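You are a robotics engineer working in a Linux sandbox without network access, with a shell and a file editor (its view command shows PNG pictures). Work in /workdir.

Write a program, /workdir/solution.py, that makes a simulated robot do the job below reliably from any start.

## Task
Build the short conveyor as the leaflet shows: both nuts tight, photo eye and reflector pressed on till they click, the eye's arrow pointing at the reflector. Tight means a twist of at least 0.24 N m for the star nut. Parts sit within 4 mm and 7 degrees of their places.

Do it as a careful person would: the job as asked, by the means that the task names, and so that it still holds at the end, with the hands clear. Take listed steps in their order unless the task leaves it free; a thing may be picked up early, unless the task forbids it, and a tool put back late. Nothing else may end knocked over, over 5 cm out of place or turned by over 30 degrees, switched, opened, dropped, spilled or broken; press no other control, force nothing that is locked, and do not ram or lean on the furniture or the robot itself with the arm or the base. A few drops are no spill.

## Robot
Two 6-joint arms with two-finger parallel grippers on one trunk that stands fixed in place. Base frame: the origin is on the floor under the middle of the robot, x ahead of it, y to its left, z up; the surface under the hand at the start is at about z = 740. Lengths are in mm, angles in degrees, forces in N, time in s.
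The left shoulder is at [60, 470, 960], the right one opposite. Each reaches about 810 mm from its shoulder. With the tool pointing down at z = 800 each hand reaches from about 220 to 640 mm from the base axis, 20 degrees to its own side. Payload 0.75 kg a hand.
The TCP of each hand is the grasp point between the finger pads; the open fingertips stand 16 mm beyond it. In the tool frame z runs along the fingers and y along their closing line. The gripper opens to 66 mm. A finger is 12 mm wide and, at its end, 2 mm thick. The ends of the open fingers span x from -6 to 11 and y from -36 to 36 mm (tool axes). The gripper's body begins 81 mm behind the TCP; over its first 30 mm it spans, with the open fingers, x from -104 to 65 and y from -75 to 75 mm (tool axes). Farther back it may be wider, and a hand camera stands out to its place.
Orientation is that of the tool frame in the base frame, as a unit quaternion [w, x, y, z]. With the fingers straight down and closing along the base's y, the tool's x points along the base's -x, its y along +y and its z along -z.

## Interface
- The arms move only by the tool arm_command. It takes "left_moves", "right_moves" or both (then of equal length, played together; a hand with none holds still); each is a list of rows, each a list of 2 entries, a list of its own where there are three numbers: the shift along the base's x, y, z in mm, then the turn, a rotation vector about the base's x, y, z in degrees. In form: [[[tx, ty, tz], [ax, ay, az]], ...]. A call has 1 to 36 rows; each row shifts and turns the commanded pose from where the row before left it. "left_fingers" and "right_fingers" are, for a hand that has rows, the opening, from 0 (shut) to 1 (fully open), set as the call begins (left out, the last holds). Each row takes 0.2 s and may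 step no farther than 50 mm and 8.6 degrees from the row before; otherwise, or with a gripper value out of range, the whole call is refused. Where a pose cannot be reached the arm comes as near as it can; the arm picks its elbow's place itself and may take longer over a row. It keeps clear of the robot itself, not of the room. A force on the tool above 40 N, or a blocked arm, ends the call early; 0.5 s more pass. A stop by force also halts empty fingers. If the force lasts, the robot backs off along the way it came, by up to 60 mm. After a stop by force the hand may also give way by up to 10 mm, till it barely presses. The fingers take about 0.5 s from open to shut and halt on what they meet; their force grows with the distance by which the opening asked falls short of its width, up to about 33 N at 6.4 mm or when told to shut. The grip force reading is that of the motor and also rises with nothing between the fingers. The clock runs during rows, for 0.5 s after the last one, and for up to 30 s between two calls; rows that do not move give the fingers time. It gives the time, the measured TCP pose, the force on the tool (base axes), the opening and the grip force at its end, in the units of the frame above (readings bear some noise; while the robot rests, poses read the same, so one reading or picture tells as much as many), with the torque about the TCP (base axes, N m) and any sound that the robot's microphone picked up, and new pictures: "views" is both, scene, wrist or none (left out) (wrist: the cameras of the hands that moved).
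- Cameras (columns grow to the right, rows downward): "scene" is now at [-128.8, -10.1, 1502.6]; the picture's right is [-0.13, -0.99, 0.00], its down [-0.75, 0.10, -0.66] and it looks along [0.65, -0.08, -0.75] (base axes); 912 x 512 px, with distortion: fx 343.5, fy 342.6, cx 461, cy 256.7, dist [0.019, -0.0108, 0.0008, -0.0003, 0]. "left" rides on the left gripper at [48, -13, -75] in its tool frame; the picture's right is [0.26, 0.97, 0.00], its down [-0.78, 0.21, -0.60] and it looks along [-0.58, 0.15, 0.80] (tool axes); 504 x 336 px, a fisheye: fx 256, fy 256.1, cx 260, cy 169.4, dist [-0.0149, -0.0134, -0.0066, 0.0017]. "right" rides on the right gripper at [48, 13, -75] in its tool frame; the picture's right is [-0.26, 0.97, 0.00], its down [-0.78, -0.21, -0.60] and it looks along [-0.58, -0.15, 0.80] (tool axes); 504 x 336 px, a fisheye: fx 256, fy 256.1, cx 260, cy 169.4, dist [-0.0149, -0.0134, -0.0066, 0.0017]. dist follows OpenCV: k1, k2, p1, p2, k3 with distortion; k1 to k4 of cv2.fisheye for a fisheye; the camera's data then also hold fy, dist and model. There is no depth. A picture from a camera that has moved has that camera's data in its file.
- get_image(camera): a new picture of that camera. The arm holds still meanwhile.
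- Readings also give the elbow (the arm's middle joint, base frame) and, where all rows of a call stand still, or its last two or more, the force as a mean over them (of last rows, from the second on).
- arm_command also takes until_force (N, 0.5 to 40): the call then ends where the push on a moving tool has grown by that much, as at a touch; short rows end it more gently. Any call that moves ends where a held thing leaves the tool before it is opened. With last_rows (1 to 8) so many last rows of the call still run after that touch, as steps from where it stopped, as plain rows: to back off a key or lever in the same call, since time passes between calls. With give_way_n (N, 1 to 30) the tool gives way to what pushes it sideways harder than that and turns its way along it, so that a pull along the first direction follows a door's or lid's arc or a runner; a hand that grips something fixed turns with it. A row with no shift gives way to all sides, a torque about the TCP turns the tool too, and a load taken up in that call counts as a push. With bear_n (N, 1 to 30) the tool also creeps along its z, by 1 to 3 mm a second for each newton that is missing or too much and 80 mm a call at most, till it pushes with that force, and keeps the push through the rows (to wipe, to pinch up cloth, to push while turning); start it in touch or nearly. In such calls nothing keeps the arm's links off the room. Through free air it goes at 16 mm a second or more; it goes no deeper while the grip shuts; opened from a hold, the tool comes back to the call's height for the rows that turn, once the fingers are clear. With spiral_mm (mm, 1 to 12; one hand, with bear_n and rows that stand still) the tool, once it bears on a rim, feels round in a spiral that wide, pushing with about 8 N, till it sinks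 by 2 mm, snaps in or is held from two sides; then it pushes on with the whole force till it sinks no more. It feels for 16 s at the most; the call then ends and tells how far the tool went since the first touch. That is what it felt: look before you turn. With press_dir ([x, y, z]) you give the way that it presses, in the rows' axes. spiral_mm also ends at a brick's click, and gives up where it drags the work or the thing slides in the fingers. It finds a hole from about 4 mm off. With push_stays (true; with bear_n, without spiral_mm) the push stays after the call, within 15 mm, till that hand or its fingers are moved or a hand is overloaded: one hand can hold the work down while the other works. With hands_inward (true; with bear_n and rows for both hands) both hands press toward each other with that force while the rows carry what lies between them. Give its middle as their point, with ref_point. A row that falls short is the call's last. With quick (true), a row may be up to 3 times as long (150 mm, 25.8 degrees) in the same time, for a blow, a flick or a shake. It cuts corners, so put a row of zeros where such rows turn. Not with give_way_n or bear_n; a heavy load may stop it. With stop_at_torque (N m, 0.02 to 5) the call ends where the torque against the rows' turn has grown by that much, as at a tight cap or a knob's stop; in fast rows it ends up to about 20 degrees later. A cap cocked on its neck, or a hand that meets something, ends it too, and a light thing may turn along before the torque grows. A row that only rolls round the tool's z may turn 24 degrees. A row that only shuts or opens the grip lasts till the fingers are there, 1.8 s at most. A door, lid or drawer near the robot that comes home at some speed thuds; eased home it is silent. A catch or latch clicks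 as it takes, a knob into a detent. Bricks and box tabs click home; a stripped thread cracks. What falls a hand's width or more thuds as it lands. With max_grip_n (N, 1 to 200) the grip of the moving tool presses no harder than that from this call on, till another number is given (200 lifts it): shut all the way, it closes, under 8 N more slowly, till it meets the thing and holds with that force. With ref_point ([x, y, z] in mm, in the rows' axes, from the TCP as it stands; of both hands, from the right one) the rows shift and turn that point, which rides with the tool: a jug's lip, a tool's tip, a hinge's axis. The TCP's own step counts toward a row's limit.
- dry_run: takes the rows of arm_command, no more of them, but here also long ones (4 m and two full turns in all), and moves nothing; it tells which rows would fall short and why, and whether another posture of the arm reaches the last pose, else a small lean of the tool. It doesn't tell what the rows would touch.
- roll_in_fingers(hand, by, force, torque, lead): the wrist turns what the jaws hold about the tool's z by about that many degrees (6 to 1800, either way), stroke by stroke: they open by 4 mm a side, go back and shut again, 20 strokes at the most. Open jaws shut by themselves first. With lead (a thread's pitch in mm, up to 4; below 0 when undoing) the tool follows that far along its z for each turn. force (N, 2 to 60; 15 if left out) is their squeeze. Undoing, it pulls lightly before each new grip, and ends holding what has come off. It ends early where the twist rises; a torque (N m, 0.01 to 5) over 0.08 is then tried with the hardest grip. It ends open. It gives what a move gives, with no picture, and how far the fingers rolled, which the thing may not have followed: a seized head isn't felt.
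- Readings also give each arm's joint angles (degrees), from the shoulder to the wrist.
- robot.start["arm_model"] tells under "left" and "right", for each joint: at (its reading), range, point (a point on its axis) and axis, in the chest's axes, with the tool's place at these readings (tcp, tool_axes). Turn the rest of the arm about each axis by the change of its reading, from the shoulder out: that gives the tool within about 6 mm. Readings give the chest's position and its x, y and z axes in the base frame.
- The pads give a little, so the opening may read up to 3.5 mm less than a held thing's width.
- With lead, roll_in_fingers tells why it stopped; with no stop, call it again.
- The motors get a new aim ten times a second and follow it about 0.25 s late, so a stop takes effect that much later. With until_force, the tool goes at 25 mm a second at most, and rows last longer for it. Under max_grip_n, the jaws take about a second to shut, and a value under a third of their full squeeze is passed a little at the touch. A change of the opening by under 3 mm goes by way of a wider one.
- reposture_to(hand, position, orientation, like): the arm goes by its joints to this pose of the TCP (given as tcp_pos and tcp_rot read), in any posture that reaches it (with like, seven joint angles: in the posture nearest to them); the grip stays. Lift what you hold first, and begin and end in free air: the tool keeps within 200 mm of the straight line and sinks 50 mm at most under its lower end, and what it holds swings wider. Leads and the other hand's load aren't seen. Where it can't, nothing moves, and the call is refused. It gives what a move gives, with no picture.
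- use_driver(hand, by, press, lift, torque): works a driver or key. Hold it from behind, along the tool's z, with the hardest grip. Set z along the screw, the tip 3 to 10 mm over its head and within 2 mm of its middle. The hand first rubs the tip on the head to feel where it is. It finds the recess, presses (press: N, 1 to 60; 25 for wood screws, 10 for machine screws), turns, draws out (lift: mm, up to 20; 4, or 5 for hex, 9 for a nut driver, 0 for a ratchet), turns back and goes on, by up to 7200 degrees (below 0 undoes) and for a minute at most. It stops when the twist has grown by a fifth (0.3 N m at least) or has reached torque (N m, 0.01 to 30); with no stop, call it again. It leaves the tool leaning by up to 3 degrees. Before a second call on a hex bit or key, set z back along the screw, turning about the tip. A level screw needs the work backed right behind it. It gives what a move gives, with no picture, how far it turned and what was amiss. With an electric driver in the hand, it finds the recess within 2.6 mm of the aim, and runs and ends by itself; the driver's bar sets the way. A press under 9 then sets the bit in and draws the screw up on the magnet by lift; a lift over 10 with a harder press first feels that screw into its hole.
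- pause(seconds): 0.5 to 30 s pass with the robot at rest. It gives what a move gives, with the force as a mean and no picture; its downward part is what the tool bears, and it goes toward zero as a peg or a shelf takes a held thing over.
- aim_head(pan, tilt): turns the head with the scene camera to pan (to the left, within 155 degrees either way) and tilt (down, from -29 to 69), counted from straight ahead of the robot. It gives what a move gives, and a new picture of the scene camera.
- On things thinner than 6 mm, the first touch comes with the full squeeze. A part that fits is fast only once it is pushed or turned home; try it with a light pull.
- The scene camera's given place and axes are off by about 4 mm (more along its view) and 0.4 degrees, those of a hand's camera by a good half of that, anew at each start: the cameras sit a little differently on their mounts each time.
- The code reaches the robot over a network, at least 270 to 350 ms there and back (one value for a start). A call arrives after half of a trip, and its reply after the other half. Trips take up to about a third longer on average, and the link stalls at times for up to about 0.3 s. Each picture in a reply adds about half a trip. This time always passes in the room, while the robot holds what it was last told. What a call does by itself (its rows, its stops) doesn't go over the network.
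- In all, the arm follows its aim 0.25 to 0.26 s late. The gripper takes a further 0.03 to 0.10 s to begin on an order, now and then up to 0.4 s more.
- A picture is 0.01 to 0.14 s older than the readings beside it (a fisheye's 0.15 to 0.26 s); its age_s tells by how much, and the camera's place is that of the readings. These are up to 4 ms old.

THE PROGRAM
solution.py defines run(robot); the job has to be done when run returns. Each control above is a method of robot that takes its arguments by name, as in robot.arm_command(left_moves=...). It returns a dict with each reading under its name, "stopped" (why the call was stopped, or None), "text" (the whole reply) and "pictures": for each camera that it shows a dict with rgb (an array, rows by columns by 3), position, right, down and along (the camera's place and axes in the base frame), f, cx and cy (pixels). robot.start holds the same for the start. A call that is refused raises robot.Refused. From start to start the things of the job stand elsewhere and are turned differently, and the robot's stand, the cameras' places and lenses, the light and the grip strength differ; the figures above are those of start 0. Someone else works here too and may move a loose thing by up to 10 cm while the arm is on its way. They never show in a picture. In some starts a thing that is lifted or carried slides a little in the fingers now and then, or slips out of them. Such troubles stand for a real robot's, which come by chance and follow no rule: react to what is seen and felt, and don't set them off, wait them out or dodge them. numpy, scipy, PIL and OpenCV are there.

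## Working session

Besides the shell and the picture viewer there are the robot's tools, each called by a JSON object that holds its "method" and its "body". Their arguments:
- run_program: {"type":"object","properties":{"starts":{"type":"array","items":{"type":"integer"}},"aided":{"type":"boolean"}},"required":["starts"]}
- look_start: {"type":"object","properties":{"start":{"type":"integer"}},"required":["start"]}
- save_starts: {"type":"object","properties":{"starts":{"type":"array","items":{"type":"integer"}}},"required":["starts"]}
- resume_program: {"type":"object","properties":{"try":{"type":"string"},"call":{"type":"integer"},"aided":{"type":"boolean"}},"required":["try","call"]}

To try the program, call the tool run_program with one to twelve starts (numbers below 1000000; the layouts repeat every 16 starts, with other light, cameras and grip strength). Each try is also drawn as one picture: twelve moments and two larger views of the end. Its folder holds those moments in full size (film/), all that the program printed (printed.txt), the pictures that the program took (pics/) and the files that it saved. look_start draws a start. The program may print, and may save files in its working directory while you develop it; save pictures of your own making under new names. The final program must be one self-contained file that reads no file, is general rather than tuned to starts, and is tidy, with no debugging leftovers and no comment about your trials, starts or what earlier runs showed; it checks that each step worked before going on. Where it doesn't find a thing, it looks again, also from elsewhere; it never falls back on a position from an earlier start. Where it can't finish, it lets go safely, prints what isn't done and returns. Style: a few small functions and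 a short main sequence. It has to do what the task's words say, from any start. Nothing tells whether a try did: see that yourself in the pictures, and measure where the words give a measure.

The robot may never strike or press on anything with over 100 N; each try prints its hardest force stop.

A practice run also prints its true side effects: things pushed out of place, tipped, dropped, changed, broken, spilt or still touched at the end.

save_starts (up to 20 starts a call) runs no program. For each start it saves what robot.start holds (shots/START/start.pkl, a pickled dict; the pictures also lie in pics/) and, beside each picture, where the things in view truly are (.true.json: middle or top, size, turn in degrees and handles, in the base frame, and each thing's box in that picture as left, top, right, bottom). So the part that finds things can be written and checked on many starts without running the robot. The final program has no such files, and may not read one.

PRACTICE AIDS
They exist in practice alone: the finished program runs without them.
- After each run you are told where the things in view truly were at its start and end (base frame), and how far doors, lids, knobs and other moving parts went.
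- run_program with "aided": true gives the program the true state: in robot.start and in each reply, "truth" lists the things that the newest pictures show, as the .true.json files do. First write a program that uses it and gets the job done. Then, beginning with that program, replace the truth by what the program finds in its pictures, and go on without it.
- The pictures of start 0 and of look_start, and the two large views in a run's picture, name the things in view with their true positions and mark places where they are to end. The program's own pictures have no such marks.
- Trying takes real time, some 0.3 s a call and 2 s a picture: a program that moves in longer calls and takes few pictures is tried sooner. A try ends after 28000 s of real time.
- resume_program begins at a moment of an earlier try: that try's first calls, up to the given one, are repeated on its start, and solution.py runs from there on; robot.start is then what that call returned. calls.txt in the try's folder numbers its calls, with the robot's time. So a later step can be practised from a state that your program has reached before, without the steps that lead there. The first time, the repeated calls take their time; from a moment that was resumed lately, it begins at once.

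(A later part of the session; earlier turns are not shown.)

{"method": "run_program", "body": {"starts": [514,517,518,520,521,527,525,526,523,528]}}

```text
start 514: the program ran to its end; ended at 1698 s after 637 calls; force stops 1, the hardest at 40 N; side effects: none; picture: runs/026_start514/film.png
truly, at the start (base frame, mm): conveyor frame middle [543.0, -73.0, 782.0], turned -95.0 degrees; plain roller middle [399.0, 222.0, 769.0], turned 14.0 degrees; plain roller middle [554.0, 260.0, 769.0], turned 14.0 degrees; plain roller middle [632.0, 278.0, 769.0], turned 14.0 degrees; brake roller middle [477.0, 241.0, 769.0], turned 14.0 degrees; end stop middle [616.0, -460.0, 770.0], turned 89.0 degrees; guide bar middle [301.0, -76.0, 753.0], turned -87.0 degrees; guide bar middle [364.0, -75.0, 753.0], turned -88.0 degrees; star nut middle [482.0, -345.0, 750.0], turned -123.0 degrees; star nut middle [387.0, -388.0, 750.0], turned -104.0 degrees; photo eye middle [353.0, -310.0, 759.0], turned -64.0 degrees; reflector middle [430.0, -522.0, 762.0], turned -19.0 degrees; roller cradle middle [516.0, 250.0, 746.0], turned -76.0 degrees
truly, at the end (base frame, mm): conveyor frame middle [382.0, 9.0, 780.0], turned -172.0 degrees; plain roller middle [420.0, 15.0, 776.0], turned 0.0 degrees; plain roller middle [494.0, 26.0, 778.0], turned 8.0 degrees; plain roller middle [344.0, 3.0, 775.0], turned -171.0 degrees; brake roller middle [269.0, -9.0, 774.0], turned -171.0 degrees; end stop middle [228.0, -15.0, 790.0], turned -172.0 degrees; guide bar middle [370.0, 90.0, 801.0], turned 8.0 degrees; guide bar middle [393.0, -73.0, 801.0], turned -172.0 degrees; star nut middle [393.0, -73.0, 824.0], turned -135.0 degrees; star nut middle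 [369.0, 90.0, 824.0], turned -7.0 degrees; photo eye middle [284.0, -115.0, 821.0], turned -171.0 degrees; reflector middle [253.0, 99.0, 824.0], turned -172.0 degrees
Trouble: the fingers missed the guide bar

start 517: the program ran to its end; ended at 1883 s after 697 calls; force stops 0; side effects: none; picture: runs/026_start517/film.png
truly, at the start (base frame, mm): conveyor frame middle [544.0, 3.0, 782.0], turned -99.0 degrees; plain roller middle [402.0, 440.0, 769.0], turned -26.0 degrees; plain roller middle [546.0, 369.0, 769.0], turned -26.0 degrees; plain roller middle [618.0, 333.0, 769.0], turned -26.0 degrees; brake roller middle [474.0, 404.0, 769.0], turned -26.0 degrees; end stop middle [512.0, -344.0, 770.0], turned -41.0 degrees; guide bar middle [305.0, 191.0, 753.0], turned 87.0 degrees; guide bar middle [364.0, 34.0, 753.0], turned 92.0 degrees; star nut middle [317.0, -200.0, 750.0], turned -91.0 degrees; star nut middle [368.0, -199.0, 750.0], turned 171.0 degrees; photo eye middle [350.0, -288.0, 759.0], turned 16.0 degrees; reflector middle [386.0, -437.0, 762.0], turned -155.0 degrees; roller cradle middle [510.0, 387.0, 746.0], turned -116.0 degrees
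truly, at the end (base frame, mm): conveyor frame middle [382.0, 49.0, 780.0], turned -179.0 degrees; plain roller middle [495.0, 52.0, 777.0], turned 1.0 degrees; plain roller middle [419.0, 50.0, 776.0], turned 1.0 degrees; plain roller middle [344.0, 47.0, 775.0], turned 1.0 degrees; brake roller middle [267.0, 46.0, 774.0], turned -179.0 degrees; end stop middle [226.0, 46.0, 790.0], turned 1.0 degrees; guide bar middle [380.0, 131.0, 801.0], turned -179.0 degrees; guide bar middle [383.0, -33.0, 801.0], turned 1.0 degrees; star nut middle [383.0, -33.0, 824.0], turned -140.0 degrees; star nut middle [379.0, 131.0, 824.0], turned -141.0 degrees; photo eye middle [269.0, -61.0, 821.0], turned -179.0 degrees; reflector middle [265.0, 155.0, 824.0], turned -179.0 degrees

start 518: the program ran to its end; ended at 1924 s after 756 calls; force stops 1, the hardest at 40 N; side effects: none; picture: runs/026_start518/film.png
truly, at the start (base frame, mm): conveyor frame middle [470.0, 30.0, 782.0], turned -90.0 degrees; plain roller middle [317.0, 381.0, 769.0], turned -8.0 degrees; plain roller middle [476.0, 357.0, 769.0], turned -8.0 degrees; plain roller middle [555.0, 346.0, 769.0], turned -8.0 degrees; brake roller middle [396.0, 369.0, 769.0], turned -8.0 degrees; end stop middle [642.0, -82.0, 770.0], turned -174.0 degrees; guide bar middle [273.0, -68.0, 753.0], turned 91.0 degrees; guide bar middle [317.0, 11.0, 753.0], turned -90.0 degrees; star nut middle [469.0, -221.0, 750.0], turned -160.0 degrees; star nut middle [512.0, -335.0, 750.0], turned -105.0 degrees; photo eye middle [350.0, -224.0, 759.0], turned 155.0 degrees; reflector middle [368.0, -348.0, 762.0], turned 6.0 degrees; roller cradle middle [436.0, 363.0, 746.0], turned -98.0 degrees
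truly, at the end (base frame, mm): conveyor frame middle [386.0, 44.0, 782.0], turned 179.0 degrees; plain roller middle [348.0, 44.0, 778.0], turned 0.0 degrees; plain roller middle [425.0, 44.0, 778.0], turned -1.0 degrees; plain roller middle [500.0, 41.0, 778.0], turned -1.0 degrees; brake roller middle [272.0, 44.0, 778.0], turned 179.0 degrees; end stop middle [231.0, 47.0, 795.0], turned 179.0 degrees; guide bar middle [388.0, 126.0, 803.0], turned 179.0 degrees; guide bar middle [384.0, -38.0, 803.0], turned 179.0 degrees; star nut middle [385.0, -38.0, 826.0], turned 157.0 degrees; star nut middle [387.0, 126.0, 826.0], turned -24.0 degrees; photo eye middle [271.0, -63.0, 825.0], turned 179.0 degrees; reflector middle [274.0, 153.0, 828.0], turned 179.0 degrees; roller cradle middle [431.0, 364.0, 746.0], turned -98.0 degrees
Trouble: stopped in row 9 (right hand): the held thing left the tool; the commanded pose is now the measured one

start 520: the program ran to its end; ended at 1952 s after 760 calls; force stops 0; side effects: none; picture: runs/026_start520/film.png
truly, at the start (base frame, mm): conveyor frame middle [547.0, 82.0, 782.0], turned -87.0 degrees; plain roller middle [352.0, 381.0, 769.0], turned 7.0 degrees; plain roller middle [511.0, 400.0, 769.0], turned 7.0 degrees; plain roller middle [590.0, 409.0, 769.0], turned 7.0 degrees; brake roller middle [431.0, 390.0, 769.0], turned 7.0 degrees; end stop middle [506.0, -248.0, 770.0], turned -178.0 degrees; guide bar middle [303.0, 48.0, 753.0], turned -88.0 degrees; guide bar middle [356.0, 62.0, 753.0], turned -94.0 degrees; star nut middle [560.0, -210.0, 750.0], turned 127.0 degrees; star nut middle [452.0, -298.0, 750.0], turned -86.0 degrees; photo eye middle [373.0, -176.0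, 759.0], turned 150.0 degrees; reflector middle [420.0, -366.0, 762.0], turned -73.0 degrees; roller cradle middle [471.0, 395.0, 746.0], turned -83.0 degrees
truly, at the end (base frame, mm): conveyor frame middle [380.0, 53.0, 780.0], turned -176.0 degrees; plain roller middle [342.0, 49.0, 775.0], turned 0.0 degrees; plain roller middle [494.0, 59.0, 777.0], turned 3.0 degrees; plain roller middle [418.0, 54.0, 776.0], turned -176.0 degrees; brake roller middle [265.0, 45.0, 774.0], turned -176.0 degrees; end stop middle [224.0, 42.0, 790.0], turned -176.0 degrees; guide bar middle [384.0, -30.0, 801.0], turned -176.0 degrees; guide bar middle [375.0, 135.0, 801.0], turned 4.0 degrees; star nut middle [374.0, 134.0, 824.0], turned 106.0 degrees; star nut middle [384.0, -29.0, 824.0], turned -80.0 degrees; photo eye middle [272.0, -62.0, 821.0], turned -177.0 degrees; reflector middle [258.0, 153.0, 824.0], turned 4.0 degrees; roller cradle middle [470.0, 395.0, 746.0], turned -84.0 degrees
Trouble: stopped in row 15 (left hand): the held thing left the tool; the commanded pose is now the measured one

start 521: the program ran to its end; ended at 1854 s after 690 calls; force stops 0; side effects: none; picture: runs/026_start521/film.png
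truly, at the start (base frame, mm): conveyor frame middle [529.0, -42.0, 782.0], turned -88.0 degrees; plain roller middle [439.0, 249.0, 769.0], turned 15.0 degrees; plain roller middle [593.0, 292.0, 769.0], turned 15.0 degrees; plain roller middle [671.0, 313.0, 769.0], turned 15.0 degrees; brake roller middle [516.0, 270.0, 769.0], turned 15.0 degrees; end stop middle [559.0, -389.0, 770.0], turned 163.0 degrees; guide bar middle [314.0, -76.0, 753.0], turned -90.0 degrees; guide bar middle [371.0, -78.0, 753.0], turned -89.0 degrees; star nut middle [467.0, -297.0, 750.0], turned -167.0 degrees; star nut middle [415.0, -495.0, 750.0], turned -130.0 degrees; photo eye middle [357.0, -314.0, 759.0], turned -148.0 degrees; reflector middle [311.0, -389.0, 762.0], turned 20.0 degrees
truly, at the end (base frame, mm): conveyor frame middle [381.0, 49.0, 780.0], turned 171.0 degrees; plain roller middle [493.0, 30.0, 778.0], turned -8.0 degrees; plain roller middle [418.0, 43.0, 776.0], turned 0.0 degrees; plain roller middle [344.0, 53.0, 775.0], turned 171.0 degrees; brake roller middle [268.0, 65.0, 774.0], turned 0.0 degrees; end stop middle [227.0, 72.0, 790.0], turned 171.0 degrees; guide bar middle [393.0, 130.0, 801.0], turned -8.0 degrees; guide bar middle [368.0, -32.0, 801.0], turned 171.0 degrees; star nut middle [368.0, -32.0, 824.0], turned -154.0 degrees; star nut middle [392.0, 130.0, 824.0], turned 120.0 degrees; photo eye middle [251.0, -41.0, 821.0], turned 172.0 degrees; reflector middle [284.0, 172.0, 824.0], turned 171.0 degrees

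start 527: the program ran to its end; ended at 1926 s after 779 calls; force stops 0; side effects: none; picture: runs/026_start527/film.png
truly, at the start (base frame, mm): conveyor frame middle [534.0, -6.0, 782.0], turned -89.0 degrees; plain roller middle [413.0, 359.0, 769.0], turned -13.0 degrees; plain roller middle [569.0, 322.0, 769.0], turned -13.0 degrees; plain roller middle [647.0, 304.0, 769.0], turned -13.0 degrees; brake roller middle [491.0, 341.0, 769.0], turned -13.0 degrees; end stop middle [477.0, -475.0, 770.0], turned 176.0 degrees; guide bar middle [309.0, 40.0, 753.0], turned -89.0 degrees; guide bar middle [370.0, -21.0, 753.0], turned -91.0 degrees; star nut middle [497.0, -230.0, 750.0], turned 112.0 degrees; star nut middle [421.0, -400.0, 750.0], turned 51.0 degrees; photo eye middle [479.0, -346.0, 759.0], turned -71.0 degrees; reflector middle [343.0, -380.0, 762.0], turned 177.0 degrees
truly, at the end (base frame, mm): conveyor frame middle [388.0, 44.0, 780.0], turned -180.0 degrees; plain roller middle [502.0, 43.0, 777.0], turned 0.0 degrees; plain roller middle [425.0, 44.0, 776.0], turned 0.0 degrees; plain roller middle [350.0, 45.0, 775.0], turned 0.0 degrees; brake roller middle [273.0, 44.0, 774.0], turned 0.0 degrees; end stop middle [232.0, 44.0, 790.0], turned 0.0 degrees; guide bar middle [387.0, 126.0, 801.0], turned 0.0 degrees; guide bar middle [388.0, -38.0, 801.0], turned -180.0 degrees; star nut middle [387.0, 126.0, 824.0], turned -138.0 degrees; star nut middle [387.0, -38.0, 824.0], turned 40.0 degrees; photo eye middle [273.0, -64.0, 821.0], turned -180.0 degrees; reflector middle [273.0, 152.0, 824.0], turned 0.0 degrees
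Trouble: the plain roller doesn't sit right

start 525: the program ran to its end; ended at 1939 s after 735 calls; force stops 0; side effects: none; picture: runs/026_start525/film.png
truly, at the start (base frame, mm): conveyor frame middle [524.0, 110.0, 782.0], turned -93.0 degrees; plain roller middle [443.0, 402.0, 769.0], turned 8.0 degrees; plain roller middle [602.0, 425.0, 769.0], turned 8.0 degrees; plain roller middle [681.0, 437.0, 769.0], turned 8.0 degrees; brake roller middle [523.0, 413.0, 769.0], turned 8.0 degrees; end stop middle [392.0, -347.0, 770.0], turned -166.0 degrees; guide bar middle [291.0, 147.0, 753.0], turned 93.0 degrees; guide bar middle [352.0, 132.0, 753.0], turned -85.0 degrees; star nut middle [625.0, -158.0, 750.0], turned -126.0 degrees; star nut middle [616.0, -286.0, 750.0], turned 131.0 degrees; photo eye middle [326.0, -97.0, 759.0], turned -76.0 degrees; reflector middle [320.0, -160.0, 762.0], turned -170.0 degrees; roller cradle middle [562.0, 419.0, 746.0], turned -82.0 degrees
truly, at the end (base frame, mm): conveyor frame middle [381.0, 46.0, 780.0], turned -180.0 degrees; plain roller middle [495.0, 47.0, 777.0], turned 0.0 degrees; plain roller middle [419.0, 45.0, 776.0], turned 0.0 degrees; plain roller middle [344.0, 45.0, 775.0], turned -180.0 degrees; brake roller middle [266.0, 47.0, 774.0], turned -179.0 degrees; end stop middle [225.0, 45.0, 790.0], turned 0.0 degrees; guide bar middle [381.0, -35.0, 801.0], turned 0.0 degrees; guide bar middle [381.0, 129.0, 801.0], turned 0.0 degrees; star nut middle [380.0, 128.0, 824.0], turned -84.0 degrees; star nut middle [381.0, -36.0, 824.0], turned 99.0 degrees; photo eye middle [267.0, -63.0, 821.0], turned 180.0 degrees; reflector middle [266.0, 153.0, 824.0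], turned -179.0 degrees

start 526: the program ran to its end; ended at 2582 s after 1114 calls; force stops 9, the hardest at 40 N; side effects: none; picture: runs/026_start526/film.png
truly, at the start (base frame, mm): conveyor frame middle [624.0, -51.0, 782.0], turned 88.0 degrees; plain roller middle [472.0, 258.0, 769.0], turned 11.0 degrees; plain roller middle [629.0, 289.0, 769.0], turned 11.0 degrees; plain roller middle [708.0, 305.0, 769.0], turned 11.0 degrees; brake roller middle [551.0, 274.0, 769.0], turned 11.0 degrees; end stop middle [790.0, -354.0, 770.0], turned 62.0 degrees; guide bar middle [412.0, -62.0, 753.0], turned -84.0 degrees; guide bar middle [467.0, -76.0, 753.0], turned -90.0 degrees; star nut middle [514.0, -311.0, 750.0], turned -115.0 degrees; star nut middle [572.0, -349.0, 750.0], turned 81.0 degrees; photo eye middle [451.0, -297.0, 759.0], turned -116.0 degrees; reflector middle [496.0, -492.0, 762.0], turned -144.0 degrees
truly, at the end (base frame, mm): conveyor frame middle [429.0, 57.0, 779.0], turned -180.0 degrees; plain roller middle [542.0, 56.0, 777.0], turned 0.0 degrees; plain roller middle [466.0, 58.0, 776.0], turned 0.0 degrees; plain roller middle [391.0, 57.0, 774.0], turned -180.0 degrees; brake roller middle [315.0, 56.0, 773.0], turned -180.0 degrees; end stop middle [273.0, 57.0, 789.0], turned 180.0 degrees; guide bar middle [428.0, -25.0, 800.0], turned 180.0 degrees; guide bar middle [428.0, 139.0, 800.0], turned 0.0 degrees; star nut middle [428.0, -25.0, 823.0], turned -80.0 degrees; star nut middle [428.0, 139.0, 823.0], turned -144.0 degrees; photo eye middle [314.0, -51.0, 820.0], turned -180.0 degrees; reflector middle [314.0, 165.0, 823.0], turned -180.0 degrees
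Trouble: stopped in row 2 (left hand): the force on the tool passed its limit at 40 N (the readings are from after the stop); the commanded pose is now the measured one
Trouble: the plain roller doesn't go into its seat
Trouble: the plain roller doesn't go into its seat
Trouble: the plain roller doesn't go into its seat
Trouble: the plain roller doesn't go into its seat
Trouble: the plain roller doesn't go into its seat
Trouble: stopped in row 23 (right hand): the arm was blocked (hand on something outside); the commanded pose is now the measured one
Trouble: the fingers missed the star nut

start 523: the program ran to its end; ended at 1163 s after 519 calls; force stops 0; side effects: none; picture: runs/026_start523/film.png
truly, at the start (base frame, mm): conveyor frame middle [521.0, -28.0, 782.0], turned -87.0 degrees; plain roller middle [340.0, 313.0, 769.0], turned 7.0 degrees; plain roller middle [499.0, 332.0, 769.0], turned 7.0 degrees; plain roller middle [579.0, 342.0, 769.0], turned 7.0 degrees; brake roller middle [420.0, 322.0, 769.0], turned 7.0 degrees; end stop middle [696.0, -294.0, 770.0], turned 113.0 degrees; guide bar middle [294.0, 18.0, 753.0], turned -89.0 degrees; guide bar middle [348.0, -66.0, 753.0], turned -86.0 degrees; star nut middle [563.0, -288.0, 750.0], turned -19.0 degrees; star nut middle [538.0, -391.0, 750.0], turned -34.0 degrees; photo eye middle [449.0, -308.0, 759.0], turned -6.0 degrees; reflector middle [375.0, -352.0, 762.0], turned 28.0 degrees; roller cradle middle [459.0, 327.0, 746.0], turned -83.0 degrees
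truly, at the end (base frame, mm): conveyor frame middle [393.0, 42.0, 780.0], turned 180.0 degrees; plain roller middle [356.0, 43.0, 775.0], turned -180.0 degrees; plain roller middle [432.0, 41.0, 776.0], turned 0.0 degrees; plain roller middle [508.0, 43.0, 777.0], turned 0.0 degrees; brake roller middle [279.0, 44.0, 774.0], turned 180.0 degrees; end stop middle [236.0, 44.0, 791.0], turned 180.0 degrees; guide bar middle [527.0, 557.0, 753.0], turned -4.0 degrees; guide bar middle [394.0, -39.0, 801.0], turned 180.0 degrees; star nut middle [422.0, 479.0, 750.0], turned 90.0 degrees; star nut middle [538.0, -391.0, 750.0], turned -34.0 degrees; photo eye middle [449.0, -308.0, 759.0], turned -6.0 degrees; reflector middle [497.0, 482.0, 762.0], turned 92.0 degrees
Trouble: the plain roller isn't where it was
Trouble: the fingers missed the guide bar
Trouble: the fingers missed the guide bar
Trouble: the fingers missed the guide bar
Trouble: the fingers missed the guide bar
Trouble: the fingers missed the guide bar
Trouble: the fingers missed the guide bar
Trouble: the fingers missed the guide bar
Not done: the guide bar
Not done: the star nut
Not done: the star nut
Not done: the reflector
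Not done: the photo eye

start 528: the program ran to its end; ended at 1846 s after 746 calls; force stops 0; side effects: none; picture: runs/026_start528/film.png
truly, at the start (base frame, mm): conveyor frame middle [544.0, -78.0, 782.0], turned -88.0 degrees; plain roller middle [367.0, 273.0, 769.0], turned -3.0 degrees; plain roller middle [526.0, 263.0, 769.0], turned -3.0 degrees; plain roller middle [606.0, 259.0, 769.0], turned -3.0 degrees; brake roller middle [446.0, 268.0, 769.0], turned -3.0 degrees; end stop middle [562.0, -453.0, 770.0], turned 79.0 degrees; guide bar middle [297.0, -46.0, 753.0], turned -89.0 degrees; guide bar middle [349.0, -112.0, 753.0], turned 90.0 degrees; star nut middle [473.0, -308.0, 750.0], turned -145.0 degrees; star nut middle [553.0, -306.0, 750.0], turned -129.0 degrees; photo eye middle [306.0, -379.0, 759.0], turned 30.0 degrees; reflector middle [318.0, -445.0, 762.0], turned 81.0 degrees; roller cradle middle [486.0, 266.0, 746.0], turned -93.0 degrees
truly, at the end (base frame, mm): conveyor frame middle [375.0, 46.0, 780.0], turned 180.0 degrees; plain roller middle [489.0, 47.0, 777.0], turned -1.0 degrees; plain roller middle [413.0, 45.0, 776.0], turned -1.0 degrees; plain roller middle [337.0, 45.0, 775.0], turned 180.0 degrees; brake roller middle [261.0, 45.0, 774.0], turned 180.0 degrees; end stop middle [220.0, 47.0, 790.0], turned 180.0 degrees; guide bar middle [375.0, 128.0, 801.0], turned 0.0 degrees; guide bar middle [374.0, -36.0, 801.0], turned 0.0 degrees; star nut middle [375.0, 128.0, 824.0], turned -142.0 degrees; star nut middle [374.0, -36.0, 824.0], turned -145.0 degrees; photo eye middle [260.0, -61.0, 821.0], turned 179.0 degrees; reflector middle [261.0, 155.0, 824.0], turned 180.0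 degrees
```

```bash
cd /workdir && ls -l solution.py && wc -l solution.py && python3 -m py_compile solution.py && echo compiled && grep -nE "open\(|np\.load|imread|imwrite|pickle|truth" solution.py | head
```

```text
-rw-r--r-- 1 agent agent 90054 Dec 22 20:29 solution.py
1811 solution.py
compiled
523:    def open(self):
```

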